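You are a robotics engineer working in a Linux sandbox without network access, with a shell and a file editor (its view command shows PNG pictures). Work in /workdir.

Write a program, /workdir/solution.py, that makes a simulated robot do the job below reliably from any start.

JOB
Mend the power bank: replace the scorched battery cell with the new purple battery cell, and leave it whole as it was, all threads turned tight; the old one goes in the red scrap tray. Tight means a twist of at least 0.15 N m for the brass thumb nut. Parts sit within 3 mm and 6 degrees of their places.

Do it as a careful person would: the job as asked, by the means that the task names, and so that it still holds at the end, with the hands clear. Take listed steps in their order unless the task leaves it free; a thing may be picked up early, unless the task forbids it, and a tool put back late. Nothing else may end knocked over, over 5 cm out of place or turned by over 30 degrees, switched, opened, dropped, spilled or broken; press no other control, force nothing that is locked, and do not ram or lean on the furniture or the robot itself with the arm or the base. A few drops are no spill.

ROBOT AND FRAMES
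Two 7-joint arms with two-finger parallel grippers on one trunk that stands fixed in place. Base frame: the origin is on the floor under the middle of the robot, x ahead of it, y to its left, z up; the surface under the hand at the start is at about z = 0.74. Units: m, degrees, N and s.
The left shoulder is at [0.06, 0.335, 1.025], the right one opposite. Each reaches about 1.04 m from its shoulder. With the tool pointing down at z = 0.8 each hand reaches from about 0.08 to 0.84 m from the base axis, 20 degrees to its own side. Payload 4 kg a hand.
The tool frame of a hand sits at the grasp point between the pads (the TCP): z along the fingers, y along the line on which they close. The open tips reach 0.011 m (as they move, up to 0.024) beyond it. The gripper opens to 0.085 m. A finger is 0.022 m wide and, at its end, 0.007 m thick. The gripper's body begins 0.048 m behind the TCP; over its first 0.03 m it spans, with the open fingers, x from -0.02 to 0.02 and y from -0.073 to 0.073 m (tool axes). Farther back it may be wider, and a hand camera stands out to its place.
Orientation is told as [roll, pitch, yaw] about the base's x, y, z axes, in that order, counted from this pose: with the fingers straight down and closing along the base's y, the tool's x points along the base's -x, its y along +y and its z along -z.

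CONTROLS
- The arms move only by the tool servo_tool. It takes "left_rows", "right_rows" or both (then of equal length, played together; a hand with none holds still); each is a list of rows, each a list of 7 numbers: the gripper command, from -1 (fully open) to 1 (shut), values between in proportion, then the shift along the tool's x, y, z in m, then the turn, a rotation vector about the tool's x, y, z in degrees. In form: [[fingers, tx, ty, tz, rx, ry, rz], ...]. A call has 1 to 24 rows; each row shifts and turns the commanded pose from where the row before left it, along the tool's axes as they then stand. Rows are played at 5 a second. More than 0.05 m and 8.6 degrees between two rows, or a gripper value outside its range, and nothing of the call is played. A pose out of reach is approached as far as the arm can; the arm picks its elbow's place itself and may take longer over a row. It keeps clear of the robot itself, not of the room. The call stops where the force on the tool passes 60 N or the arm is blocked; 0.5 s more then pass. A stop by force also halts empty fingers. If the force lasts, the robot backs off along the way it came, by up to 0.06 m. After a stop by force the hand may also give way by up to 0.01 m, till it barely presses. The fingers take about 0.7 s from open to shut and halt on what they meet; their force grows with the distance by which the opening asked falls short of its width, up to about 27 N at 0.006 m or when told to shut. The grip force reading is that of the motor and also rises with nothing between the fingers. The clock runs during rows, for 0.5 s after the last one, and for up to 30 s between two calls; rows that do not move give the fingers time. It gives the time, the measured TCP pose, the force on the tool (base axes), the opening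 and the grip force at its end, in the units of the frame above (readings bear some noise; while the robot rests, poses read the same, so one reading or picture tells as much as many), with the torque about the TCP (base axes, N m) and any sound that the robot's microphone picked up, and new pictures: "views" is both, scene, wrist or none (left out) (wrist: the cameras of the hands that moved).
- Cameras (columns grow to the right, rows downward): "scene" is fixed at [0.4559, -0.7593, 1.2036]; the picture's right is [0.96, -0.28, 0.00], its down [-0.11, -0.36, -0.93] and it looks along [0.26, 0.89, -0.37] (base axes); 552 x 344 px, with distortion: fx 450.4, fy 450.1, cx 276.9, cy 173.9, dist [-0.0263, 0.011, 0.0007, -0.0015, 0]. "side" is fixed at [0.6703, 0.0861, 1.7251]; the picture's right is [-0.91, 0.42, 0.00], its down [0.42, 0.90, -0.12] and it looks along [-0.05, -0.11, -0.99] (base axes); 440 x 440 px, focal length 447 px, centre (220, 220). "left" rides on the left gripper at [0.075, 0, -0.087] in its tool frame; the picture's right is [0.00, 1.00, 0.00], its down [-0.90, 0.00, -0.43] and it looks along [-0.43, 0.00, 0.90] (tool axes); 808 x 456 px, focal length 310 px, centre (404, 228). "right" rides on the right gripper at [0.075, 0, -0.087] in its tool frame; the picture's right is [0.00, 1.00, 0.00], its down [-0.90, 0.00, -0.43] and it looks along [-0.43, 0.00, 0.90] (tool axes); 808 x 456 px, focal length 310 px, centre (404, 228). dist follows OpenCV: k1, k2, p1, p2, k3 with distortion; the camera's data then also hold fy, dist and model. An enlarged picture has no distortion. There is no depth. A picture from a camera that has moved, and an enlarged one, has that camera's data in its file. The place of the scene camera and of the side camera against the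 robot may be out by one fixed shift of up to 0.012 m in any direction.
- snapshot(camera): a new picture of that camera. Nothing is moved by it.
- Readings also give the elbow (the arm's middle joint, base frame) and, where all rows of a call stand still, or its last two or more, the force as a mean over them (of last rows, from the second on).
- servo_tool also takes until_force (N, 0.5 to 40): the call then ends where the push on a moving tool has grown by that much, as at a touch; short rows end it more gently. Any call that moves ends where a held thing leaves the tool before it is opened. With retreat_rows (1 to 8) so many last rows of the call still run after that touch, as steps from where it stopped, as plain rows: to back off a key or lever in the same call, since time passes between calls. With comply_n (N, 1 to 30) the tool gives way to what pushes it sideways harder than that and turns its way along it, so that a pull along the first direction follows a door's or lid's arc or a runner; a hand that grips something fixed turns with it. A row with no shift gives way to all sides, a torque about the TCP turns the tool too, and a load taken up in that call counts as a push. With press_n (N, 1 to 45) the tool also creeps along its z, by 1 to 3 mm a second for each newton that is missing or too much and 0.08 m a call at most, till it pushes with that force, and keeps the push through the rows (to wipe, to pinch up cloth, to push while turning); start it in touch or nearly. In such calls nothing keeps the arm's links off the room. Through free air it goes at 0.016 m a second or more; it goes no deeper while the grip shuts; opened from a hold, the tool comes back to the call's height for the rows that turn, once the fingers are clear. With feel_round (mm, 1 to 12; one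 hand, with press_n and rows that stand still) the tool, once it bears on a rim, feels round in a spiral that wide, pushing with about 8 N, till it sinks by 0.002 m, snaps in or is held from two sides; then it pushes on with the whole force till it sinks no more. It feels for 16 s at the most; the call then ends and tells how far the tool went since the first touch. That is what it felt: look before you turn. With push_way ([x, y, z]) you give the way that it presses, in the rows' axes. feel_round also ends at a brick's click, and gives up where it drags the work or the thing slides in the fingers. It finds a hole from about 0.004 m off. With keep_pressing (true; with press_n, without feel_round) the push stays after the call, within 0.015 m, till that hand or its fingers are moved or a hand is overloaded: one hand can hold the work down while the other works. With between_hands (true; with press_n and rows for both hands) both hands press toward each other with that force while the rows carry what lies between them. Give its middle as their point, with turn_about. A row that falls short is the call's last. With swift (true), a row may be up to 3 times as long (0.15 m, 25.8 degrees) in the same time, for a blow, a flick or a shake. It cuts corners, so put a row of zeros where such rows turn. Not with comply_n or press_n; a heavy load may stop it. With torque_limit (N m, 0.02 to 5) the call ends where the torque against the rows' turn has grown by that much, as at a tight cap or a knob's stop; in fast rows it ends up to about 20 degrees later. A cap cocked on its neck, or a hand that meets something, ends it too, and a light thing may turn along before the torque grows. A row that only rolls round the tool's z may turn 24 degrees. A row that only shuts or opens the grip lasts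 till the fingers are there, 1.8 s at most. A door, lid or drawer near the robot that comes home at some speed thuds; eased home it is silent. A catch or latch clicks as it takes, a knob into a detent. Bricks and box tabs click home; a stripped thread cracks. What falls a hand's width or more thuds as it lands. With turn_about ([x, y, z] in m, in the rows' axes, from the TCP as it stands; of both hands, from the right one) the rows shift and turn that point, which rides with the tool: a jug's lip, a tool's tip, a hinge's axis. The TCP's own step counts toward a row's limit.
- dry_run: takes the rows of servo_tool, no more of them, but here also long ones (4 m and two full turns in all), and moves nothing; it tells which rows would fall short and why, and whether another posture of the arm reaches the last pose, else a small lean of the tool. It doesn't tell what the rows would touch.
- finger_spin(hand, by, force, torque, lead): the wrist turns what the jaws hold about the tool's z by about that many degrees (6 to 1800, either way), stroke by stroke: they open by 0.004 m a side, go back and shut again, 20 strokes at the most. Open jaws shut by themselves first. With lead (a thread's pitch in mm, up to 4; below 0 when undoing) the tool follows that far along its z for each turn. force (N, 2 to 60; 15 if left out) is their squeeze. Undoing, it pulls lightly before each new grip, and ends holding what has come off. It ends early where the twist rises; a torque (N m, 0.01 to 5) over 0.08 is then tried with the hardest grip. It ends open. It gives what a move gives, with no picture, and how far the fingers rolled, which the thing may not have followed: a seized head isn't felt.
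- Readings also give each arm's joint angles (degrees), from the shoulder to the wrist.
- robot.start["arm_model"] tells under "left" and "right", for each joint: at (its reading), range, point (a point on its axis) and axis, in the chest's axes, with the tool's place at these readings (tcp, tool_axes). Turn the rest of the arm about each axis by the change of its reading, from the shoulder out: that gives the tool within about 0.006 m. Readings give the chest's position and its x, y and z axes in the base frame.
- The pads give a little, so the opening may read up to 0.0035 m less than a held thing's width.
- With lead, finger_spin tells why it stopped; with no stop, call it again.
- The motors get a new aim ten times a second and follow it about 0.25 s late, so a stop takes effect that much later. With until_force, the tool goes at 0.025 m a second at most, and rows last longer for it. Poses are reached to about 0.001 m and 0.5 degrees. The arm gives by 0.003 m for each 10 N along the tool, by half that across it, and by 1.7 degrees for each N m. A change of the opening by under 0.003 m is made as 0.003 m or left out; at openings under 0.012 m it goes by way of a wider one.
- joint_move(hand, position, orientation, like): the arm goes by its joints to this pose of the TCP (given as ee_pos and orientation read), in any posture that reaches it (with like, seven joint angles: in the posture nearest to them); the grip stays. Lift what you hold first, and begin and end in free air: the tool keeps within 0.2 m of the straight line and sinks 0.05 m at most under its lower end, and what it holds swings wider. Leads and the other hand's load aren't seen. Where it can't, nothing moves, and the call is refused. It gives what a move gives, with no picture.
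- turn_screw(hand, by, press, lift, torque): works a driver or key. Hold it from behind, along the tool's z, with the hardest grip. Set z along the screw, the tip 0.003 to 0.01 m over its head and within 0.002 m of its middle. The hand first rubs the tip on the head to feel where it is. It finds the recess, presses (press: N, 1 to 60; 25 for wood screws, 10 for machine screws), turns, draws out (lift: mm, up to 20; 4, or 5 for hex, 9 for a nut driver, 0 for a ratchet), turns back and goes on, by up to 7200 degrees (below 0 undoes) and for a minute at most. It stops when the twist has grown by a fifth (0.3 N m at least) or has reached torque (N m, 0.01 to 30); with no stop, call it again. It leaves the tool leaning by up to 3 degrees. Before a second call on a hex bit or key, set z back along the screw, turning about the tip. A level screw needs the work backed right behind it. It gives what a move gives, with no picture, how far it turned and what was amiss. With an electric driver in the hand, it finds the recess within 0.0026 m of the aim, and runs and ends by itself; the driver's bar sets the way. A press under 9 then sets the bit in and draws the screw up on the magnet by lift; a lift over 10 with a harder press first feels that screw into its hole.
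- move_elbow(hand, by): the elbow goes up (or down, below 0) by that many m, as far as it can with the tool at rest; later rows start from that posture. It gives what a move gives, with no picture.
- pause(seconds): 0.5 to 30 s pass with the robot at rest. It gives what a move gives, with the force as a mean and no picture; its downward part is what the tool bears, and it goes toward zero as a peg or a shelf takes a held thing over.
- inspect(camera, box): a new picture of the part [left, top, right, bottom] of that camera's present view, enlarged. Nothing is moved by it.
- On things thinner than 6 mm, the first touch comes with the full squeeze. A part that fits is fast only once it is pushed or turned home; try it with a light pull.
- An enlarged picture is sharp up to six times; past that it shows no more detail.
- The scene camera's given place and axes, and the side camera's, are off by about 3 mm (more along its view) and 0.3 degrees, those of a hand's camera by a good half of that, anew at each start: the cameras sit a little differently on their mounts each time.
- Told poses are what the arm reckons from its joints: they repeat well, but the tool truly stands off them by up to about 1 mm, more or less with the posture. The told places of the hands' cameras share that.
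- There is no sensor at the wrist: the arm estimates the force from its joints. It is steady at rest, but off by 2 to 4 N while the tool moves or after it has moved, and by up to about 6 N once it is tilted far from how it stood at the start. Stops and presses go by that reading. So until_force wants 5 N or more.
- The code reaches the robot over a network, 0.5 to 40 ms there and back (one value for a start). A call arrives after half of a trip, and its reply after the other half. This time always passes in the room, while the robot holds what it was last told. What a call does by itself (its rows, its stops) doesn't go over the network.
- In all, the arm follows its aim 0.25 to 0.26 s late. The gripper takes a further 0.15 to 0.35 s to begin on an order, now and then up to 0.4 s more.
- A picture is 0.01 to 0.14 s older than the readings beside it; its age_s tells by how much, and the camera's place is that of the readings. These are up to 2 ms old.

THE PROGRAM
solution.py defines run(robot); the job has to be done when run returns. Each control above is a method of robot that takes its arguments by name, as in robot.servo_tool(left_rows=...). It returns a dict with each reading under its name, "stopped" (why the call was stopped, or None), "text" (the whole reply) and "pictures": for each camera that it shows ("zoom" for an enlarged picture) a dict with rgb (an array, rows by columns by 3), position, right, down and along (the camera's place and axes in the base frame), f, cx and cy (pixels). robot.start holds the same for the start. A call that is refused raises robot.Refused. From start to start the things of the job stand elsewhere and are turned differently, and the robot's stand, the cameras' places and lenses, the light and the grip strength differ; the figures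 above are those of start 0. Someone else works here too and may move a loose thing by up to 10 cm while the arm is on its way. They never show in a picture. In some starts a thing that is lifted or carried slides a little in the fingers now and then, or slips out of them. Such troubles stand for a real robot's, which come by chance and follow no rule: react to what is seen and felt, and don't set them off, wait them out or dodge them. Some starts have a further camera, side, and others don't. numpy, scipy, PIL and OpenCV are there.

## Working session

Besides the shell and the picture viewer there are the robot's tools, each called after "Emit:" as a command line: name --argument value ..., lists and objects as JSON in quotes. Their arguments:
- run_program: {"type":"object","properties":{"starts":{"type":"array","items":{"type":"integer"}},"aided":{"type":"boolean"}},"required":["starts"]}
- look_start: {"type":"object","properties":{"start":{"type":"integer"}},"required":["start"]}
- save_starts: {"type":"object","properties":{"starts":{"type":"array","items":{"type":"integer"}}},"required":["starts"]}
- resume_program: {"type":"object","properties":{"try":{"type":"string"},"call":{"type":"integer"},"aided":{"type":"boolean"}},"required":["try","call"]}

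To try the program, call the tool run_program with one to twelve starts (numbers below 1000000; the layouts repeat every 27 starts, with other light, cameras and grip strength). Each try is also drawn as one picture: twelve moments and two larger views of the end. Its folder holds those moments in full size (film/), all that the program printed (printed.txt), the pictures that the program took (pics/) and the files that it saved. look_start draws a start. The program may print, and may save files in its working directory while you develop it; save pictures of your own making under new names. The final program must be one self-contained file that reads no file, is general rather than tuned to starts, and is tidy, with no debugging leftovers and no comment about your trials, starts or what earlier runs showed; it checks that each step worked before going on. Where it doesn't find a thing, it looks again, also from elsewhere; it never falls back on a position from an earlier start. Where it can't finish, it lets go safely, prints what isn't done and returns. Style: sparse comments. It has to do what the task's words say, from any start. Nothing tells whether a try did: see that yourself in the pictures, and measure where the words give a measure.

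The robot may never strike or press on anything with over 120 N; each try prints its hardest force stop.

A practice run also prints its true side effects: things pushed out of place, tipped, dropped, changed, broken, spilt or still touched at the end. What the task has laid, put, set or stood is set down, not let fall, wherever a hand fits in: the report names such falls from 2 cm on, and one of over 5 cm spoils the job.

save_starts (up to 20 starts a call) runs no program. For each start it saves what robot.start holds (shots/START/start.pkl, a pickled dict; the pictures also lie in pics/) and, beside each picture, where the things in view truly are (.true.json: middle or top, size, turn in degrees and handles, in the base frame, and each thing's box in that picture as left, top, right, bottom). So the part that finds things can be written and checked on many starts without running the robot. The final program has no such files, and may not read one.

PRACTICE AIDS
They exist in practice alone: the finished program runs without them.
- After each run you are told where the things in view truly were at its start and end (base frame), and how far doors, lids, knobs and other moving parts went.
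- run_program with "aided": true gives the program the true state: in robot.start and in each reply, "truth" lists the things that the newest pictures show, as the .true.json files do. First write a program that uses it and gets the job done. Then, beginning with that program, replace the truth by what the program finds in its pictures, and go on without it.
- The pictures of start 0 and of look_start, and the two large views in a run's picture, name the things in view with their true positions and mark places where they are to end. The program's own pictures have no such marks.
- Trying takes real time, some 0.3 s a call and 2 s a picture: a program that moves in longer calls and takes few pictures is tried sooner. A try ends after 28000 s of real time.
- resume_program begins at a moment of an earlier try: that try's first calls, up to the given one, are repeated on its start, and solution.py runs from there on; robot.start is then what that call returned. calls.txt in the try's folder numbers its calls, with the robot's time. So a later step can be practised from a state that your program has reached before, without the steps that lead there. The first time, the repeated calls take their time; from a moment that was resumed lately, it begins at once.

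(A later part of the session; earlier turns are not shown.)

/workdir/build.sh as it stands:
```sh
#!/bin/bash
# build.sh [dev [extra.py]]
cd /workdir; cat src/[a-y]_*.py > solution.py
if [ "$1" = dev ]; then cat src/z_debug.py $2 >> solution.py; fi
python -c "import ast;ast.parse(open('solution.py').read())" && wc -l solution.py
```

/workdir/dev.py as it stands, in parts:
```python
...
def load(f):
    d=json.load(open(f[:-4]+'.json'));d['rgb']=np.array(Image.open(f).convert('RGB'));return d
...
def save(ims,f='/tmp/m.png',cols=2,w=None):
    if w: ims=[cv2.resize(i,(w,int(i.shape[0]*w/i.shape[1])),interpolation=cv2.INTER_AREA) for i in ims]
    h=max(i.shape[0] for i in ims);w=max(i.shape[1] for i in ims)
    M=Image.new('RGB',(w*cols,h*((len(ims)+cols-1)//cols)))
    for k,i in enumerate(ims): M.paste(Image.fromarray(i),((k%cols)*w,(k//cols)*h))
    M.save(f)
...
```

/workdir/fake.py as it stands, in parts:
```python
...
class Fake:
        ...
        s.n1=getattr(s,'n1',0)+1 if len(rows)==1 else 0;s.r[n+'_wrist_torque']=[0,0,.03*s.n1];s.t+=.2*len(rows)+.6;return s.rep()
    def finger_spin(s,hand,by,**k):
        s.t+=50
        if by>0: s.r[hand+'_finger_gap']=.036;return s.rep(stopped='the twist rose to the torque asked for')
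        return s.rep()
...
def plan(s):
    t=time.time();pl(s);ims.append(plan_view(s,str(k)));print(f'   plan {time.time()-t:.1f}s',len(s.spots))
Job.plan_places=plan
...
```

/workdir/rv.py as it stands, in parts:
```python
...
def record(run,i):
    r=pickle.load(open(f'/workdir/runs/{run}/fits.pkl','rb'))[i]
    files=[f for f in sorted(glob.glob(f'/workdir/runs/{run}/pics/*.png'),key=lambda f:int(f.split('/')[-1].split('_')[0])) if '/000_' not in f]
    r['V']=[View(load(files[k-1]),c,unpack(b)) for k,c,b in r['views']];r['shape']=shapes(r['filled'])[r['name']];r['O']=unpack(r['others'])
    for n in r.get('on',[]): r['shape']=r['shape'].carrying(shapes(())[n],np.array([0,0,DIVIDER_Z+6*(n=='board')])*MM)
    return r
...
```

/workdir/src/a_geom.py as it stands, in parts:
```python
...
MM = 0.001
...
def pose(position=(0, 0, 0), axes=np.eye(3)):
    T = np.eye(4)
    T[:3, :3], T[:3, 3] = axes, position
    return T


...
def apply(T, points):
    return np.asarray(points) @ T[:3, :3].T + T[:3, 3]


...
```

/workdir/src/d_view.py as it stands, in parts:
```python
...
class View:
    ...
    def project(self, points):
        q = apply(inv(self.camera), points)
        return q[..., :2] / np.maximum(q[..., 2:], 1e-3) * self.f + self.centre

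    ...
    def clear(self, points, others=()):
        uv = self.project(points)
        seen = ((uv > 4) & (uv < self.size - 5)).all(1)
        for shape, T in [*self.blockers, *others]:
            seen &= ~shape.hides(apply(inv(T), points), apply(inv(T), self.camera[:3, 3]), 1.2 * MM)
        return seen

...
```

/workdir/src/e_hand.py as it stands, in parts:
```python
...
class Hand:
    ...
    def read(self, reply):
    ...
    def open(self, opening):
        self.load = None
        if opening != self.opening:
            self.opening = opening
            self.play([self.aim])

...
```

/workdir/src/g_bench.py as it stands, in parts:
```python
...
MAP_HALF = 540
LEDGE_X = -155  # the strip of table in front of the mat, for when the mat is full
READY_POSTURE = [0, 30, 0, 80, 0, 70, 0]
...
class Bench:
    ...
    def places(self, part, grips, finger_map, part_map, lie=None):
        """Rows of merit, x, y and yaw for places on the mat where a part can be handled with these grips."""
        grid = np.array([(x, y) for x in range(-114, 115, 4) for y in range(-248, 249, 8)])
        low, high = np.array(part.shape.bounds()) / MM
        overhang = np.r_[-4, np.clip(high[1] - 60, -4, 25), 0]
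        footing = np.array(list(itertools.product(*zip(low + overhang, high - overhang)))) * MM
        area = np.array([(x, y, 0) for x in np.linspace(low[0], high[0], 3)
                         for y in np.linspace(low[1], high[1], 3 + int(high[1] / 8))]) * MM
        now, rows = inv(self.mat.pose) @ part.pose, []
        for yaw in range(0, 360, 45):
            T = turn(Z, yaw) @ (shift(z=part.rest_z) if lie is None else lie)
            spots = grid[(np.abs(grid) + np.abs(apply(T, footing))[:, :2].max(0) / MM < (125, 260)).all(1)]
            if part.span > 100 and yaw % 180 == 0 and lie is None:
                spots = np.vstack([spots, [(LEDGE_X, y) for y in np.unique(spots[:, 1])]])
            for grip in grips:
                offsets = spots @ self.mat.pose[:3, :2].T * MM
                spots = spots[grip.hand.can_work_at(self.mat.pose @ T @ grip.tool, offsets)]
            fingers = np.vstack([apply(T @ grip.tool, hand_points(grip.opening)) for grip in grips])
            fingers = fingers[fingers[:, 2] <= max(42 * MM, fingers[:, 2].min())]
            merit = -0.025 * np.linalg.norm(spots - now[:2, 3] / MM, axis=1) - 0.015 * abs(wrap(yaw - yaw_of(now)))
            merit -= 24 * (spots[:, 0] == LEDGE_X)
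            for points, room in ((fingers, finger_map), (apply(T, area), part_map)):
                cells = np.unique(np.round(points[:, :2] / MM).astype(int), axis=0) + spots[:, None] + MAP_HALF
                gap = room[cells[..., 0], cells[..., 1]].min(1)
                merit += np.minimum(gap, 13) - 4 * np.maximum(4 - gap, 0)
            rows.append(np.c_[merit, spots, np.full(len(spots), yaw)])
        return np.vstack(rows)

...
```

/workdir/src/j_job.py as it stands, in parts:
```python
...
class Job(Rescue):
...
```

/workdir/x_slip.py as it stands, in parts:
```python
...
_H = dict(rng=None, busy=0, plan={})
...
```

```bash
cd /workdir && sed -i 's/^    def finger_spin(s,hand,by,\*\*k):/    def move_elbow(s,**k): return s.rep()\n&/' fake.py && sed -i "s/print(f'   plan {time.time()-t:.1f}s',len(s.spots))/print(f'   plan {time.time()-t:.1f}s',len(s.spots),['LEDGE '+p.name for p,(T,_) in s.spots.items() if T[2,3]<.743])/" fake.py && ./build.sh && timeout 570 python fake.py 2>&1 | grep -E 'layout|LEDGE|FAIL|OUT OF|Error' | tr '\n' ' ' | cut -c1-900
```

```text
2146 solution.py
layout 0 layout 1    plan 1.7s 5 ['LEDGE retainer'] layout 2 layout 3 layout 4 layout 5 layout 6 layout 7 layout 8 layout 9 layout 10 layout 11 layout 12 layout 13 layout 14 layout 15 layout 16 layout 17 layout 18 layout 19 layout 20 layout 21 layout 22 layout 23 layout 24    plan 3.4s 5 ['LEDGE cover'] layout 25 layout 26 
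```

```bash
cd /workdir && cat > /tmp/edge.py <<'E'
import sys; sys.argv=['x']
__name__='x'
exec(open('/workdir/rv.py').read())
ims=[]
for s in range(150,162):
    run=f'040_start{s}'; F=pickle.load(open(f'/workdir/runs/{run}/fits.pkl','rb'))
    i=[i for i,f in enumerate(F) if f['name']=='mat'][-1]; r=record(run,i); v=r['V'][0]; T=r['T']
    xs=np.arange(-230,-110,.5); ys=np.arange(-280,280,2.)
    P=np.array([[(x,y,-5) for x in xs] for y in ys])*MM
    uv=v.project(apply(T,P)).astype(np.float32)
    im=cv2.remap(v.rgb,uv[...,0],uv[...,1],cv2.INTER_LINEAR)
    for x in (-175,-155,-135): im[::6,int((x+230)*2)]=(255,0,255)
    ims.append(im)
Image.fromarray(np.vstack([np.hstack(ims[:6]),np.hstack(ims[6:])])).save('/tmp/e.png')
E
python - <<'E'
from PIL import Image
exec(open('/tmp/edge.py').read())
E
```

```text
(no output)
```

View /tmp/e.png

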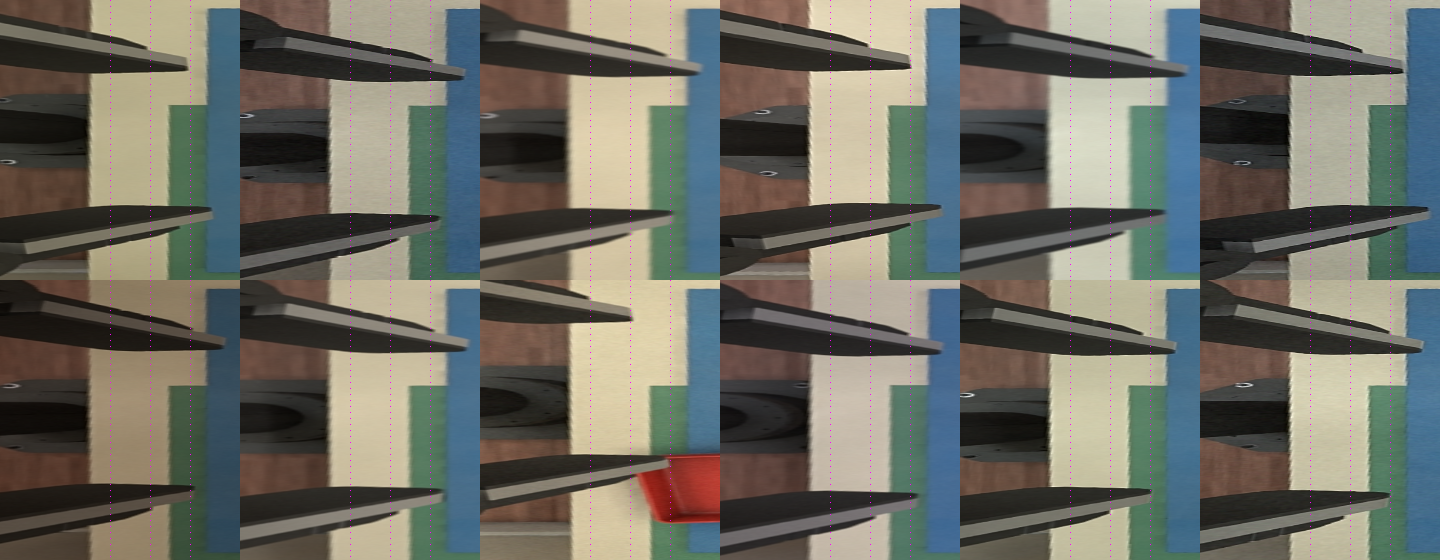

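```bash
cd /workdir && sed -i 's/merit -= 24 \* (spots/merit -= 33 * (spots/' src/g_bench.py && ./build.sh && timeout 570 python fake.py 1 24 2>&1 | grep -E 'layout|plan|FAIL|OUT OF|Error' | tr '\n' ' ' | cut -c1-900; sed -i 's/merit -= 33 \* (spots/merit -= 37 * (spots/' solution.py && timeout 570 python fake.py 1 24 2>&1 | grep -E 'layout|plan|FAIL|OUT OF|Error' | tr '\n' ' ' | cut -c1-900
```

```text
2146 solution.py
layout 1    plan 1.8s 5 [] layout 24    plan 3.5s 5 ['LEDGE cover'] 
layout 1    plan 1.7s 5 [] layout 24    plan 3.5s 5 ['LEDGE cover'] 
```

```bash
cd /workdir && cp /tmp/m.png /tmp/a.png; sed -i 's/merit -= 37 \* (spots/merit -= 370 * (spots/' solution.py && timeout 570 python fake.py 1 24 2>&1 | grep -E 'layout|plan|grip|FAIL|OUT OF|Error' | cut -c1-120; python - <<'E'
from PIL import Image
import numpy as np
Image.fromarray(np.hstack([np.array(Image.open(f)) for f in ('/tmp/a.png','/tmp/m.png')])).save('/tmp/e.png')
E
```

```text
layout 1
   plan 1.7s 5 []
   no grip new cell
   grip new cell 7.0 left cost 3.6 yaw/lean 144 [-21.16  -29.125   0.   ] 28 0.1s
   grip new cell 7.0 left cost 3.6 yaw/lean 144 [-21.16  -29.125   0.   ] 28 0.1s
   grip new cell 6.4 right cost 2.4 yaw/lean 180 [ -0. -24.   0.] 28 0.0s
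   grip new cell 6.4 right cost 2.4 yaw/lean 180 [ -0. -24.   0.] 28 0.0s
   grip new cell 6.4 right cost 2.4 yaw/lean 180 [ -0. -24.   0.] 28 0.0s
layout 24
   plan 4.3s 5 ['LEDGE cover']
   grip new cell 3.8 right cost 0.0 yaw/lean 161 [-0. -0.  0.] 28 0.0s
   grip new cell 3.8 right cost 0.0 yaw/lean 161 [-0. -0.  0.] 28 0.0s
   grip new cell 3.8 right cost 0.0 yaw/lean 161 [-0. -0.  0.] 28 0.0s
   grip new cell 3.8 right cost 0.0 yaw/lean 161 [-0. -0.  0.] 28 0.0s
```

View /tmp/e.png

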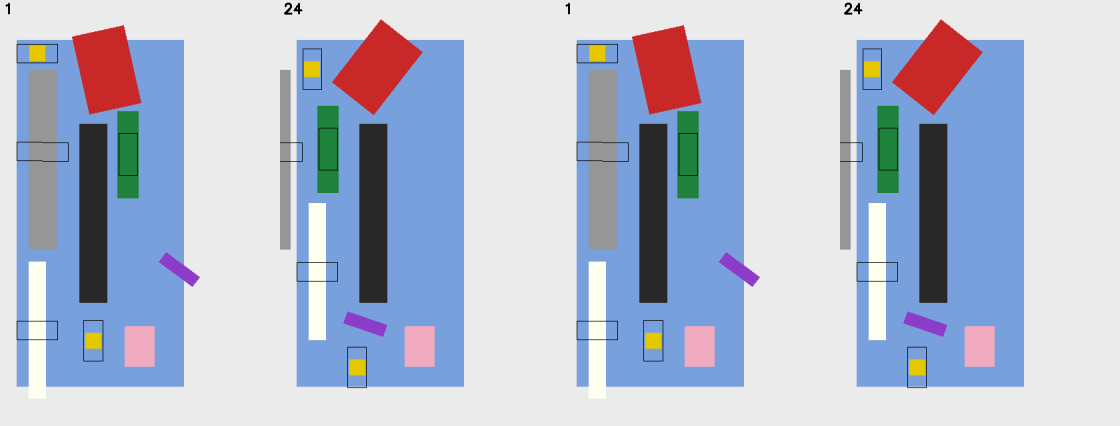

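```bash
cd /workdir && for p in 38 43 48; do sed -i -E "s/merit -= [0-9]+ \* \(spots/merit -= $p * (spots/" src/g_bench.py; echo $p; timeout 570 python fake.py 24 24 2>&1 | grep -E 'plan|FAIL|OUT OF|Error' | head -1; done
```

```text
38
   plan 3.3s 5 []
43
   plan 4.4s 5 []
48
   plan 3.4s 5 []
```

```bash
cd /workdir && sed -i -E "s/merit -= [0-9]+ \* \(spots/merit -= LEDGE_COST * (spots/; s/^LEDGE_X = -155 /LEDGE_X, LEDGE_COST = -155, 38 /" src/g_bench.py && cat runs/0{18,25,28,29,37,38,39,40}*/printed.txt | grep -v harness | sed -E 's/row [0-9]+/row N/' | cut -c1-90 | sort | uniq -c | sort -rn | head -40; grep -l 'bank is not where' runs/*/printed.txt | tr '\n' ' '
```

```text
     54 Done: the new cell is in, the bank is shut tight and the scorched cell lies in the tray.
     11 Setback: something is in the fingers' way at the scorched cell
      9 Setback: the nut slipped from the fingers
      9 Setback: the fingers missed the cover
      8 Setback: something is in the way of the retainer
      7 Setback: the cover slipped from the fingers
      6 Setback: the retainer is not where it was
      6 Setback: the board slipped from the fingers
      6 Setback: the bank is not where it was
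      5 Setback: the retainer first had to be brought clear
      5 Setback: something is in the way of the nut
      4 Setback: the new cell is not where it was
      4 Setback: the new cell does not go into its place
      4 Setback: the left hand does not reach its place
      3 Setback: the scorched cell does not lie where it was put
      3 Setback: the right hand does not reach its place
      3 Setback: the nut does not sit right
      3 Setback: the new cell first had to be brought clear
      3 Setback: the fingers missed the retainer
      3 Setback: the fingers missed the board
      2 Stopped: too many setbacks. Not done: put the scorched cell in the tray; put the new cell 
      2 Stopped: the retainer cannot be laid straight. Not done: put the retainer back; put the bo
      2 Stopped: the nut cannot be laid straight. Not done: take a nut off; take the cover off; ta
      2 Stopped: the board is nowhere to be seen. Not done: take the board off; take the retainer 
      2 Setback: the tray is not where it was
      2 Setback: the scorched cell first had to be brought clear
      2 Setback: the nut first had to be brought clear
      2 Setback: the nut does not go into its place
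      2 Setback: the left arm was stopped: stopped in row N (left hand): the arm was blocked (uppe
      2 Setback: the cover first had to be brought clear
      2 Setback: something is in the way of the scorched cell
      2 Setback: something is in the fingers' way at the cover
      1 solution.py:1628: UserWarning: Gimbal lock detected. Setting third angle to zero since it 
      1 Stopped: too many setbacks. Not done: take the retainer off; find the scorched cell; put t
      1 Stopped: too many setbacks. Not done: take the cover off; take the board off; take the ret
      1 Stopped: too many setbacks. Not done: take a nut off; take a nut off; take the cover off; 
      1 Stopped: too many setbacks. Not done: put the retainer back; put the board back; put the c
      1 Stopped: the nut cannot be laid straight. Not done: screw a nut on tight; screw a nut on t
      1 Stopped: the board is out of reach. Not done: put the board back; put the cover back; scre
      1 Stopped: the board cannot be laid straight. Not done: take the board off; take the retaine
runs/014_start18/printed.txt runs/014_start3/printed.txt runs/017_start0/printed.txt runs/017_start13/printed.txt runs/017_start21/printed.txt runs/025_start49/printed.txt runs/029_start137/printed.txt runs/029_start139/printed.txt runs/030_start300/printed.txt runs/030_start308/printed.txt runs/030_start309/printed.txt 
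```

```bash
cd /workdir && cat >> x_slip.py <<'E'
_places0 = Job.places
def _places(self, part, *a, **k):
    global LEDGE_COST
    far = self.bank.pose[0, 3] > 0.69
    if far: _H["plan"].clear()
    chosen = (self.cover, self.retainer, self.board, self.retainer)[int(abs(sum(self.robot.start["left_ee_pos"])) * 1e4) % 4]
    LEDGE_COST = -30 if part is chosen and not far else 38
    return _places0(self, part, *a, **k)
Job.places = _places
E
./build.sh dev x_slip.py; rm -rf old/src_042; cp -r src old/src_042; rm -rf runs/040_start15[0,3,4,6]/pics
```

```text
2325 solution.py
```

Emit:
run_program --starts '[159,328,337,339,359,361,367,370,376]' --aided true

```text
start 159: the program ran to its end; ended at 1070 s after 581 calls; force stops 0; side effects: none; picture: runs/042_start159/film.png
truly, at the start (base frame, m): power bank cover middle [0.705, -0.04, 0.766], turned -90.0 degrees; purple battery cell middle [0.693, -0.207, 0.754], turned 161.0 degrees; brass thumb nut middle [0.705, 0.081, 0.79], turned -90.0 degrees; brass thumb nut middle [0.705, -0.161, 0.79], turned -90.0 degrees; red scrap tray inside top [0.711, 0.179, 0.749], turned 52.0 degrees; red scrap tray middle [0.711, 0.179, 0.758], turned 52.0 degrees; power bank middle [0.705, -0.04, 0.77], turned -90.0 degrees; blue work mat middle [0.715, -0.04, 0.742], turned -90.0 degrees
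truly, at the end (base frame, m): power bank cover middle [0.678, -0.079, 0.766], turned -95.0 degrees; purple battery cell middle [0.677, -0.08, 0.758], turned -95.0 degrees; brass thumb nut middle [0.688, 0.041, 0.79], turned 123.0 degrees; brass thumb nut middle [0.667, -0.2, 0.79], turned -140.0 degrees; scorched battery cell middle [0.71, 0.179, 0.758], turned -127.0 degrees; red scrap tray inside top [0.712, 0.179, 0.749], turned 52.0 degrees; red scrap tray middle [0.712, 0.179, 0.758], turned 52.0 degrees; cell cradle middle [0.775, -0.24, 0.75], turned -90.0 degrees
Setback: the right hand does not reach its place
Done: the new cell is in, the bank is shut tight and the scorched cell lies in the tray.

start 328: the program ran to its end; ended at 1851 s after 894 calls; force stops 0; side effects: none; picture: runs/042_start328/film.png
truly, at the start (base frame, m): power bank cover middle [0.655, -0.04, 0.766], turned -90.0 degrees; purple battery cell middle [0.786, -0.152, 0.754], turned 77.0 degrees; brass thumb nut middle [0.655, 0.081, 0.79], turned -90.0 degrees; brass thumb nut middle [0.655, -0.161, 0.79], turned -90.0 degrees; red scrap tray inside top [0.737, 0.15, 0.749], turned -90.0 degrees; red scrap tray middle [0.737, 0.15, 0.758], turned -90.0 degrees; power bank middle [0.655, -0.04, 0.77], turned -90.0 degrees; blue work mat middle [0.665, -0.04, 0.742], turned -90.0 degrees
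truly, at the end (base frame, m): power bank cover middle [0.654, -0.038, 0.766], turned -90.0 degrees; purple battery cell middle [0.654, -0.039, 0.758], turned -90.0 degrees; brass thumb nut middle [0.654, 0.082, 0.79], turned 135.0 degrees; brass thumb nut middle [0.654, -0.16, 0.79], turned 112.0 degrees; scorched battery cell middle [0.736, 0.148, 0.758], turned -60.0 degrees; red scrap tray inside top [0.738, 0.15, 0.749], turned -90.0 degrees; cell cradle middle [0.726, -0.24, 0.75], turned -90.0 degrees; red scrap tray middle [0.738, 0.15, 0.758], turned -90.0 degrees
Setback: the cover slipped from the fingers
Setback: something is in the fingers' way at the cover
Setback: harness dropped the scorched cell (level)
Setback: the scorched cell first had to be brought clear
Setback: the right hand does not reach its place
Setback: harness dropped the retainer (level)
Setback: harness dropped the nut (tilt)
Done: the new cell is in, the bank is shut tight and the scorched cell lies in the tray.

start 337: the program ran to its end; ended at 1874 s after 837 calls; force stops 0; side effects: none; picture: runs/042_start337/film.png
truly, at the start (base frame, m): power bank cover middle [0.655, 0.11, 0.766], turned -90.0 degrees; purple battery cell middle [0.934, 0.031, 0.749], turned 95.0 degrees; brass thumb nut middle [0.655, 0.231, 0.79], turned -90.0 degrees; brass thumb nut middle [0.655, -0.011, 0.79], turned -90.0 degrees; red scrap tray inside top [0.696, 0.317, 0.749], turned -5.0 degrees; power bank middle [0.655, 0.11, 0.77], turned -90.0 degrees; red scrap tray middle [0.696, 0.317, 0.758], turned -5.0 degrees; cell cradle middle [0.725, -0.09, 0.75], turned -90.0 degrees; blue work mat middle [0.665, 0.11, 0.742], turned -90.0 degrees
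truly, at the end (base frame, m): cell retainer middle [0.668, 0.096, 0.771], turned -91.0 degrees; charge board middle [0.668, 0.096, 0.777], turned -91.0 degrees; power bank cover middle [0.63, 0.149, 0.762], turned -91.0 degrees; purple battery cell middle [0.669, 0.096, 0.758], turned -91.0 degrees; purple battery cell middle [0.667, 0.025, 0.758], turned -91.0 degrees; brass thumb nut middle [0.719, 0.183, 0.751], turned -96.0 degrees; brass thumb nut middle [0.592, -0.009, 0.751], turned 45.0 degrees; scorched battery cell middle [0.725, 0.321, 0.758], turned -179.0 degrees; red scrap tray inside top [0.731, 0.322, 0.749], turned 2.0 degrees; red scrap tray middle [0.731, 0.322, 0.758], turned 2.0 degrees; blue work mat middle [0.666, 0.11, 0.742], turned -90.0 degrees; power bank middle [0.669, 0.096, 0.77], turned -91.0 degrees
Setback: harness dropped the nut (level)
Setback: harness dropped the nut (level)
Setback: harness dropped the cover (level)
Setback: harness dropped the scorched cell (level)
Setback: the scorched cell first had to be brought clear
Setback: harness dropped the retainer (level)
Setback: the retainer first had to be brought clear
Setback: harness dropped the board (tilt)
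Setback: something is in the fingers' way at the board
Setback: the cover slipped from the fingers
Setback: something is in the fingers' way at the cover
Setback: something is in the fingers' way at the cover
Setback: something is in the fingers' way at the cover
Setback: the fingers missed the cover
Setback: the fingers missed the cover
Setback: something is in the fingers' way at the cover
Setback: the cover first had to be brought clear
Stopped: too many setbacks. Not done: put the cover back; screw a nut on tight; screw a nut on tight

start 339: the program ran to its end; ended at 1876 s after 882 calls; force stops 0; side effects: none; picture: runs/042_start339/film.png
truly, at the start (base frame, m): power bank cover middle [0.605, 0.11, 0.766], turned -90.0 degrees; purple battery cell middle [0.726, -0.106, 0.755], turned 177.0 degrees; brass thumb nut middle [0.605, 0.231, 0.79], turned -90.0 degrees; brass thumb nut middle [0.605, -0.011, 0.79], turned -90.0 degrees; red scrap tray inside top [0.71, 0.181, 0.749], turned -178.0 degrees; cell cradle middle [0.675, -0.09, 0.75], turned -90.0 degrees; power bank middle [0.605, 0.11, 0.77], turned -90.0 degrees; blue work mat middle [0.615, 0.11, 0.742], turned -90.0 degrees; red scrap tray middle [0.71, 0.181, 0.758], turned -178.0 degrees; power bank leaflet middle [0.924, 0.026, 0.873], turned -80.0 degrees
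truly, at the end (base frame, m): cell retainer middle [0.622, 0.109, 0.771], turned -89.0 degrees; charge board middle [0.594, 0.114, 0.751], turned -89.0 degrees; power bank cover middle [0.539, 0.016, 0.766], turned -90.0 degrees; purple battery cell middle [0.621, 0.181, 0.758], turned -89.0 degrees; purple battery cell middle [0.622, 0.11, 0.758], turned -89.0 degrees; brass thumb nut middle [0.533, 0.239, 0.751], turned -108.0 degrees; brass thumb nut middle [0.531, 0.008, 0.754], turned 174.0 degrees; scorched battery cell middle [0.706, 0.181, 0.758], turned -178.0 degrees; red scrap tray inside top [0.71, 0.181, 0.749], turned -178.0 degrees; power bank middle [0.622, 0.11, 0.77], turned -89.0 degrees; blue work mat middle [0.615, 0.11, 0.742], turned -90.0 degrees; red scrap tray middle [0.71, 0.181, 0.758], turned -178.0 degrees
Setback: harness dropped the nut (tilt)
Setback: harness dropped the nut (tilt)
Setback: the scorched cell does not lie where it was put
Setback: harness dropped the board (over)
Setback: the cover slipped from the fingers
Setback: harness dropped the cover (level)
Stopped: the nut is nowhere to be seen. Not done: put the cover back; screw a nut on tight; screw a nut on tight

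start 359: the program ran to its end; ended at 1905 s after 983 calls; force stops 0; side effects: none; picture: runs/042_start359/film.png
truly, at the start (base frame, m): power bank cover middle [0.555, -0.09, 0.766], turned -90.0 degrees; purple battery cell middle [0.672, -0.317, 0.754], turned -100.0 degrees; brass thumb nut middle [0.555, 0.031, 0.79], turned -90.0 degrees; brass thumb nut middle [0.555, -0.211, 0.79], turned -90.0 degrees; red scrap tray inside top [0.577, 0.117, 0.749], turned -164.0 degrees; red scrap tray middle [0.577, 0.117, 0.758], turned -164.0 degrees; cell cradle middle [0.625, -0.29, 0.75], turned -90.0 degrees; power bank middle [0.555, -0.09, 0.77], turned -90.0 degrees; blue work mat middle [0.565, -0.09, 0.742], turned -90.0 degrees
truly, at the end (base frame, m): power bank cover middle [0.547, -0.091, 0.766], turned -91.0 degrees; purple battery cell middle [0.547, -0.09, 0.758], turned -91.0 degrees; brass thumb nut middle [0.55, 0.031, 0.79], turned 107.0 degrees; brass thumb nut middle [0.545, -0.211, 0.79], turned -98.0 degrees; scorched battery cell middle [0.576, 0.116, 0.758], turned 166.0 degrees; red scrap tray inside top [0.577, 0.117, 0.749], turned -164.0 degrees; cell cradle middle [0.625, -0.29, 0.75], turned -90.0 degrees; red scrap tray middle [0.577, 0.117, 0.758], turned -164.0 degrees; power bank middle [0.547, -0.09, 0.77], turned -91.0 degrees; blue work mat middle [0.565, -0.09, 0.742], turned -90.0 degrees
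Setback: harness dropped the nut (level)
Setback: harness dropped the retainer (level)
Setback: harness dropped the new cell (tilt)
Setback: the retainer first had to be brought clear
Setback: harness dropped the board (tilt)
Setback: the fingers missed the board
Setback: harness dropped the cover (level)
Setback: harness dropped the nut (level)
Done: the new cell is in, the bank is shut tight and the scorched cell lies in the tray.

start 361: the program ran to its end; ended at 1326 s after 580 calls; force stops 0; side effects: none; picture: runs/042_start361/film.png
truly, at the start (base frame, m): power bank cover middle [0.655, -0.09, 0.766], turned -90.0 degrees; purple battery cell middle [0.761, -0.186, 0.754], turned 46.0 degrees; brass thumb nut middle [0.655, 0.031, 0.79], turned -90.0 degrees; brass thumb nut middle [0.655, -0.211, 0.79], turned -90.0 degrees; red scrap tray inside top [0.739, 0.064, 0.749], turned -78.0 degrees; red scrap tray middle [0.739, 0.064, 0.758], turned -78.0 degrees; power bank middle [0.655, -0.09, 0.77], turned -90.0 degrees; blue work mat middle [0.665, -0.09, 0.742], turned -90.0 degrees
truly, at the end (base frame, m): cell retainer middle [0.654, -0.09, 0.771], turned -89.0 degrees; power bank cover middle [0.652, -0.089, 0.789], turned -90.0 degrees; purple battery cell middle [0.654, -0.089, 0.758], turned -89.0 degrees; purple battery cell middle [0.655, -0.16, 0.758], turned -89.0 degrees; brass thumb nut middle [0.592, 0.031, 0.751], turned -82.0 degrees; brass thumb nut middle [0.747, -0.187, 0.751], turned -118.0 degrees; scorched battery cell middle [0.744, 0.073, 0.758], turned 103.0 degrees; red scrap tray inside top [0.743, 0.07, 0.749], turned -77.0 degrees; cell cradle middle [0.725, -0.29, 0.75], turned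 -90.0 degrees; power bank middle [0.654, -0.089, 0.77], turned -89.0 degrees
Setback: harness dropped the nut (level)
Setback: harness dropped the board (tilt)
Setback: harness dropped the scorched cell (level)
Setback: the scorched cell first had to be brought clear
Setback: something is in the fingers' way at the scorched cell
Setback: the scorched cell cannot be put down there
Setback: harness dropped the retainer (tilt)
Setback: harness dropped the cover (tilt)
Stopped: the bank is nowhere to be seen. Not done: put the cover back; screw a nut on tight; screw a nut on tight

start 367: the program ran to its end; ended at 1867 s after 917 calls; force stops 0; side effects: none; picture: runs/042_start367/film.png
truly, at the start (base frame, m): power bank cover middle [0.605, -0.09, 0.766], turned -90.0 degrees; purple battery cell middle [0.738, -0.186, 0.754], turned 154.0 degrees; brass thumb nut middle [0.605, 0.031, 0.79], turned -90.0 degrees; brass thumb nut middle [0.605, -0.211, 0.79], turned -90.0 degrees; red scrap tray inside top [0.627, 0.121, 0.749], turned 17.0 degrees; red scrap tray middle [0.627, 0.121, 0.758], turned 17.0 degrees; power bank middle [0.605, -0.09, 0.77], turned -90.0 degrees; blue work mat middle [0.615, -0.09, 0.742], turned -90.0 degrees; cell cradle middle [0.675, -0.29, 0.75], turned -90.0 degrees
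truly, at the end (base frame, m): power bank cover middle [0.584, -0.09, 0.766], turned -89.0 degrees; purple battery cell middle [0.585, -0.091, 0.758], turned -89.0 degrees; brass thumb nut middle [0.583, 0.03, 0.79], turned -97.0 degrees; brass thumb nut middle [0.587, -0.212, 0.79], turned 79.0 degrees; scorched battery cell middle [0.623, 0.122, 0.758], turned 167.0 degrees; red scrap tray inside top [0.628, 0.121, 0.749], turned 17.0 degrees; cell cradle middle [0.675, -0.29, 0.75], turned -90.0 degrees; red scrap tray middle [0.628, 0.121, 0.758], turned 17.0 degrees; power bank middle [0.585, -0.091, 0.77], turned -89.0 degrees; blue work mat middle [0.615, -0.09, 0.742], turned -90.0 degrees
Setback: harness dropped the nut (level)
Setback: harness dropped the cover (over)
Setback: harness dropped the board (level)
Setback: harness dropped the retainer (level)
Setback: the retainer first had to be brought clear
Setback: the scorched cell does not lie where it was put
Setback: the nut slipped from the fingers
Done: the new cell is in, the bank is shut tight and the scorched cell lies in the tray.

start 370: the program ran to its end; ended at 770 s after 274 calls; force stops 0; side effects: none; picture: runs/042_start370/film.png
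truly, at the start (base frame, m): power bank cover middle [0.655, -0.09, 0.766], turned -90.0 degrees; purple battery cell middle [0.696, -0.327, 0.754], turned -16.0 degrees; brass thumb nut middle [0.655, 0.031, 0.79], turned -90.0 degrees; brass thumb nut middle [0.655, -0.211, 0.79], turned -90.0 degrees; red scrap tray inside top [0.761, 0.024, 0.749], turned -122.0 degrees; red scrap tray middle [0.761, 0.024, 0.758], turned -122.0 degrees; power bank middle [0.655, -0.09, 0.77], turned -90.0 degrees; blue work mat middle [0.665, -0.09, 0.742], turned -90.0 degrees; cell cradle middle [0.725, -0.29, 0.75], turned -90.0 degrees
truly, at the end (base frame, m): cell retainer middle [0.654, -0.091, 0.771], turned -90.0 degrees; charge board middle [0.654, -0.091, 0.777], turned -90.0 degrees; power bank cover middle [0.642, -0.096, 0.784], turned -90.0 degrees; purple battery cell middle [0.654, -0.02, 0.758], turned -90.0 degrees; purple battery cell middle [0.696, -0.327, 0.754], turned -16.0 degrees; purple battery cell middle [0.655, -0.162, 0.758], turned -90.0 degrees; brass thumb nut middle [0.653, 0.102, 0.751], turned -93.0 degrees; brass thumb nut middle [0.567, -0.292, 0.751], turned -5.0 degrees; scorched battery cell middle [0.654, -0.091, 0.758], turned -90.0 degrees; red scrap tray inside top [0.761, 0.024, 0.749], turned -122.0 degrees; cell cradle middle [0.725, -0.29, 0.75], turned -90.0 degrees; power bank middle [0.654, -0.091, 0.77], turned -90.0 degrees
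Setback: harness dropped the nut (level)
Setback: harness dropped the cover (tilt)
Stopped: the bank is nowhere to be seen. Not done: take the cover off; take the board off; take the retainer off; find the scorched cell; put the scorched cell in the tray; put the new cell in; put the retainer back; put the board back; put the cover back; screw a nut on tight; screw a nut on tight

start 376: the program ran to its end; ended at 1774 s after 911 calls; force stops 0; side effects: none; picture: runs/042_start376/film.png
truly, at the start (base frame, m): power bank cover middle [0.605, -0.09, 0.766], turned -90.0 degrees; purple battery cell middle [0.725, -0.237, 0.754], turned -70.0 degrees; brass thumb nut middle [0.605, 0.031, 0.79], turned -90.0 degrees; brass thumb nut middle [0.605, -0.211, 0.79], turned -90.0 degrees; red scrap tray inside top [0.687, 0.1, 0.749], turned -90.0 degrees; red scrap tray middle [0.687, 0.1, 0.758], turned -90.0 degrees; cell cradle middle [0.675, -0.29, 0.75], turned -90.0 degrees; power bank middle [0.605, -0.09, 0.77], turned -90.0 degrees; blue work mat middle [0.615, -0.09, 0.742], turned -90.0 degrees
truly, at the end (base frame, m): power bank cover middle [0.606, -0.091, 0.766], turned -90.0 degrees; purple battery cell middle [0.606, -0.091, 0.758], turned -90.0 degrees; brass thumb nut middle [0.606, 0.03, 0.79], turned 120.0 degrees; brass thumb nut middle [0.607, -0.212, 0.79], turned 107.0 degrees; scorched battery cell middle [0.687, 0.102, 0.758], turned -74.0 degrees; red scrap tray inside top [0.687, 0.1, 0.749], turned -90.0 degrees; cell cradle middle [0.675, -0.29, 0.75], turned -90.0 degrees; power bank middle [0.606, -0.091, 0.77], turned -90.0 degrees; blue work mat middle [0.615, -0.09, 0.742], turned -90.0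 degrees; red scrap tray middle [0.687, 0.1, 0.758], turned -90.0 degrees
Setback: harness dropped the nut (level)
Setback: harness dropped the retainer (level)
Setback: the retainer first had to be brought clear
Setback: the retainer first had to be brought clear
Setback: harness dropped the scorched cell (level)
Setback: harness dropped the cover (over)
Setback: harness dropped the nut (level)
Done: the new cell is in, the bank is shut tight and the scorched cell lies in the tray.
```

```bash
cd /workdir; grep -l 'leant on' runs/042*/log.txt; for d in runs/042*; do echo $d $(grep -o ' L .*ey [-0-9.]*' $d/log.txt | awk '{print $NF}' | sort -n | tail -1) $(grep -c move_e $d/log.txt); done; n=$(grep -n 'does not reach' runs/042_start159/log.txt | head -1 | cut -d: -f1); sed -n "$((n-12)),$((n+3))p" runs/042_start159/log.txt | cut -c1-175; grep -E 'fit#[0-9]+ (bank|cover)' runs/042_start159/log.txt | cut -c1-110 | awk 'NR%2==0' | head -20
```

```text
runs/042_start159 0.38 0
runs/042_start328 0.46 6
runs/042_start337 0.46 6
runs/042_start339 0.56 24
runs/042_start359 0.51 10
runs/042_start361 0.38 2
runs/042_start367 0.48 14
runs/042_start370 0.44 0
runs/042_start376 0.51 17
[ 264  579.4] fit#56 bank pic [43, 44] play 9 score 0.70 [703.68 -38.76 745.25   0.07   0.11   0.78] moved [ 0.3   0.1   0.25  0.07  0.11 -0.07] ERR [-0.3  0.2 -0.2] yaw -0.2 
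[ 264  579.4]    place [703.68 -38.76 767.75   0.     0.     0.78] error [-0.04  0.03 -0.25 -0.07 -0.11  0.  ]
[ 264  579.4] >> choose_grip retainer
[ 264  579.4]    grip 7.4 right [  0.     0.    23.81 180.     0.    90.  ] 35
[ 264  579.4] >> close_on retainer
[ 264  579.4] >> choose_grip retainer
[ 264  579.4]    grip 7.4 right [  0.     0.    23.81 180.     0.    90.  ] 35
[ 265  582.6]    R servo_ 7  [ 607.  -213.7  803.4] [-0.6, -0.4, -90.3] F [-0.3, -0.1, -0.7] gap 34.7 q7 79.8 ey -0.26    
[ 267  582.6] fit#57 retainer pic [45, 46] play 9 score 1.00 [ 608.63 -213.93  745.18    0.27    0.01   -0.08] moved [ 0.24 -0.02  0.18  0.27  0.01  0.07] ERR [-0.4  0.1  0.2]
[ 268  584.8]    R servo_ 3  [ 606.9 -213.5  779.1] [-0.5, -0.4, -90.3] F [-0.3, -0.4, -0.5] gap 34.7 q7 79.7 ey -0.26    
[ 269  586.3]    R servo_ 5  [ 606.9 -213.5  779. ] [-0.6, -0.4, -90.3] F [-0.1, -0.4, -0.6] gap 34.7 q7 79.7 ey -0.26    
[ 270  587.2]    R servo_ 2  [ 608.8 -214.   785.7] [0.0, -0.4, -90.3] F [-0.2, -0.7, -1.3] gap 34.7 q7 79.6 ey -0.26    
[ 270  587.2] !! close_on the right hand does not reach its place
[ 270  587.2] !! bring_home the right hand does not reach its place
[ 270  587.2] !! put_on the right hand does not reach its place
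[ 270  587.2] >> recover
[  13   38.4] fit#22 cover pic [4] play 20 score 0.61 [704.88 -39.51 749.13   0.12   0.03   0.  ] moved [-0.01
[  32   93.3] fit#33 cover pic [13] play 9 score 0.98 [705.24 -39.39 748.16  -0.19   0.    -0.09] moved [ 0.37
[ 146  407.3] fit#39 cover pic [19] play 9 score 1.00 [705.14 -39.77 749.07  -0.11   0.02  -0.26] moved [ 0.02
[ 161  430.4] fit#41 bank pic [21, 22] play 9 score 0.70 [705.67 -39.59 745.06   0.08  -0.99  -0.08] moved [ 0
[ 192  473.5] fit#45 bank pic [28] play 9 score 0.85 [705.02 -39.72 745.49   0.01  -0.15  -0.12] moved [-0.   
[ 206  498.3] fit#47 bank pic [30, 31] play 9 score 0.82 [705.88 -38.93 744.52   0.03   0.01  -0.3 ] moved [ 0
[ 260  576.7] fit#55 bank pic [41, 42] play 9 score 0.82 [703.39 -38.86 745.28  -0.02   0.     0.85] moved [ 0
[ 274  593.3] fit#58 bank pic [47] play 9 score 0.10 [695.67 -43.27 747.01   0.02   0.    -1.45] moved [-8.07 
[ 274  593.3] fit#66 bank pic [47] play 9 score 0.10 [695.67 -43.27 747.01   0.02   0.    -1.45] moved [-8.07 
[ 274  593.3] fit#68 bank pic [47] play 20 score 0.82 [677.28 -79.62 745.14   0.06  -0.46  -4.41] moved [ 0.03
[ 278  607.8] fit#70 bank pic [48, 49] play 9 score 0.76 [676.83 -79.75 745.2    0.07   0.16  -4.39] moved [-0
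[ 303  636.5] fit#75 bank pic [56, 57] play 9 score 0.59 [677.37 -79.67 745.77  -0.08  -0.18  -4.26] moved [ 0
[ 324  659.3] fit#80 bank pic [63, 64] play 9 score 0.86 [676.72 -79.32 745.26  -0.11   0.03  -4.35] moved [-0
[ 334  671.7] fit#82 cover pic [67, 66] play 7 score 0.90 [676.89 -79.19 791.93  -1.08  -0.18  -4.21] moved [ 
[ 350  687.7] fit#84 cover pic [71, 70] play 7 score 0.89 [676.8  -82.56 805.93  -7.59   0.2   -4.46] moved [-
[ 360  699.1] fit#86 cover pic [72, 73] play 9 score 0.90 [676.85 -78.46 749.41   0.09   0.    -4.43] moved [ 
[ 387  734.1] fit#91 cover pic [79] play 9 score 0.97 [677.71 -78.31 748.07  -0.18   0.06  -4.49] moved [ 1.05
[ 484  898.4] fit#97 cover pic [86] play 9 score 0.65 [676.93 -78.62 748.78   0.13  -0.03  -4.81] moved [-0.08
```

```bash
cd /workdir && awk '/>> press_cell/{f=1} f' runs/042_start159/log.txt | grep -E ' R servo|-> ' | head -10 | cut -c1-160; for s in 359 376; do grep -E ' L .*ey 0.(49|5)' -B1 runs/042_start$s/log.txt | cut -c1-135 | head -8; done; grep -E 'LOCATED cover|>> (make_room|shut_round)|   grip|!! (put_on|recover)' runs/042_start337/log.txt | tail -42 | head -14 | cut -c1-150
```

```text
[ 254  570.5]    R servo_ 3  [702.9 -31.9 811. ] [0.0, 0.4, -88.9] F [0.7, 0.6, -1.9] gap 28.0 q7 67.6 ey -0.16    
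[ 255  571.6]    R servo_ 1  [702.9 -32.  810.9] [0.0, 0.4, -88.9] F [0.6, 0.7, -1.6] gap 0.0 q7 67.6 ey -0.16    
[ 256  574.3]    R servo_ 11 {'until_force': 25} [704.  -31.6 791.1] [0.4, 0.7, -88.9] F [-7.1, -3.7, 20.0] gap 0.0 q7 67.8 ey -0.16    
[ 256  574.3]    -> lower -0.62
[ 257  575.4]    R servo_ 3  [703.7 -31.8 814.5] [0.1, 0.4, -88.9] F [-0.3, -0.3, -1.1] gap 0.0 q7 67.5 ey -0.17    
[ 258  576.7]    R servo_ 1  [702.8 -31.6 814.5] [0.1, 0.4, -88.9] F [-0.4, -0.3, -1.4] gap 28.0 q7 67.5 ey -0.17    
[ 258  576.7]    -> press_cell 1.0
[ 260  576.7]    -> looks_seated 1.0
[ 261  578.3]    R servo_ 1  [703.9 -31.6 814.4] [0.1, 0.4, -88.9] F [-0.1, -0.3, -1.3] gap 34.7 q7 67.5 ey -0.17    
[ 262  579.4]    R servo_ 3  [703.  -38.7 794.4] [-0.3, -0.4, -89.3] F [0.4, -0.3, -1.3] gap 34.7 q7 67.4 ey -0.16    
[ 628 1312.8]       text: left hand out of reach, approached as far as the arm can: row 1
[ 629 1314.1]    L servo_ 3  [519.7 213.1 940.5] [59.9, -0.1, -179.9] F [0.0, 1.7, -1.9] gap 61.1 q7 42.4 ey 0.5    
--
[ 630 1315.1]       text: left hand out of reach, approached as far as the arm can: row 1
[ 631 1316.0]    L servo_ 2  [538.6 168.  932.2] [73.6, 0.0, 179.8] F [0.6, 0.9, -1.8] gap 61.1 q7 51.6 ey 0.51    
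--
[ 632 1317.1]       text: left hand out of reach, approached as far as the arm can: row 1
[ 633 1318.2]    L servo_ 3  [559.8 117.1 920.8] [89.9, -0.1, 179.9] F [-1.3, 2.2, -2.8] gap 61.1 q7 61.1 ey 0.5    
[ 338  815.0]    L servo_ 9  [543.8  66.4 876.5] [14.3, 24.7, 125.4] F [1.0, 0.8, -0.6] gap 27.5 q7 34.7 ey 0.4    
[ 339  816.6]    L servo_ 6  [558.   71.3 809.3] [0.5, 42.2, 86.2] F [1.0, 2.4, 0.3] gap 27.5 q7 73.9 ey 0.5    
[ 340  816.6] fit#95 scorched cell pic [60] play 9 score 0.68 [553.39  28.75 752.42  -1.43   0.02  -3.29] moved [-0.55 -0.97 -1.88 -1.4
[ 341  818.0]    L servo_ 3  [556.1  53.7 790.7] [0.5, 42.2, 86.2] F [2.0, 2.7, -0.7] gap 27.5 q7 73.3 ey 0.49    
[ 342  818.9]    L servo_ 2  [555.   54.2 790.6] [-0.2, 42.4, 86.5] F [0.6, 0.6, -1.2] gap 27.5 q7 73.0 ey 0.49    
[ 343  819.8]    L servo_ 2  [554.9  54.  790.7] [-0.5, 41.9, 86.3] F [1.3, 1.4, -0.8] gap 27.5 q7 72.7 ey 0.49    
--
[ 346  825.8]    L servo_ 4  [553.3  37.2 825.7] [-0.5, 41.9, 86.4] F [1.4, 1.0, -2.1] gap 18.2 q7 70.1 ey 0.48    
[ 750 1625.4] LOCATED cover True  [-43.74  54.21   0.     0.     0.    -2.22] tilt 0 true 0 err 1
[ 750 1625.4]    grip -12.0 left [ -0.    11.14  37.69 180.    -5.    90.  ] 51
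[ 750 1625.4]    grip -12.0 left [ -0.    11.14  37.69 180.    -5.    90.  ] 51
[ 750 1625.4]    grip 4.7 left [  -5.58   30.     36.31 -144.      0.    -90.  ] 47
[ 755 1639.7] >> shut_round cover
[ 757 1642.8] !! put_on something is in the fingers' way at the cover
[ 761 1649.1]    grip -15.0 left [ -0.    11.14  37.69 180.    -5.    90.  ] 51
[ 761 1649.1]    grip -15.0 left [ -0.    11.14  37.69 180.    -5.    90.  ] 51
[ 761 1649.1]    grip 0.4 left [  -5.58  -30.     36.31 -144.      0.    -90.  ] 47
[ 766 1664.3] >> shut_round cover
[ 768 1667.3] !! put_on something is in the fingers' way at the cover
[ 772 1673.6]    grip -18.3 left [  0.    12.    36.82 180.     0.    90.  ] 51
[ 772 1673.6]    grip -18.3 left [  0.    12.    36.82 180.     0.    90.  ] 51
[ 772 1673.6]    grip -0.5 left [  -5.58   30.     36.31 -144.      0.    -90.  ] 47
```

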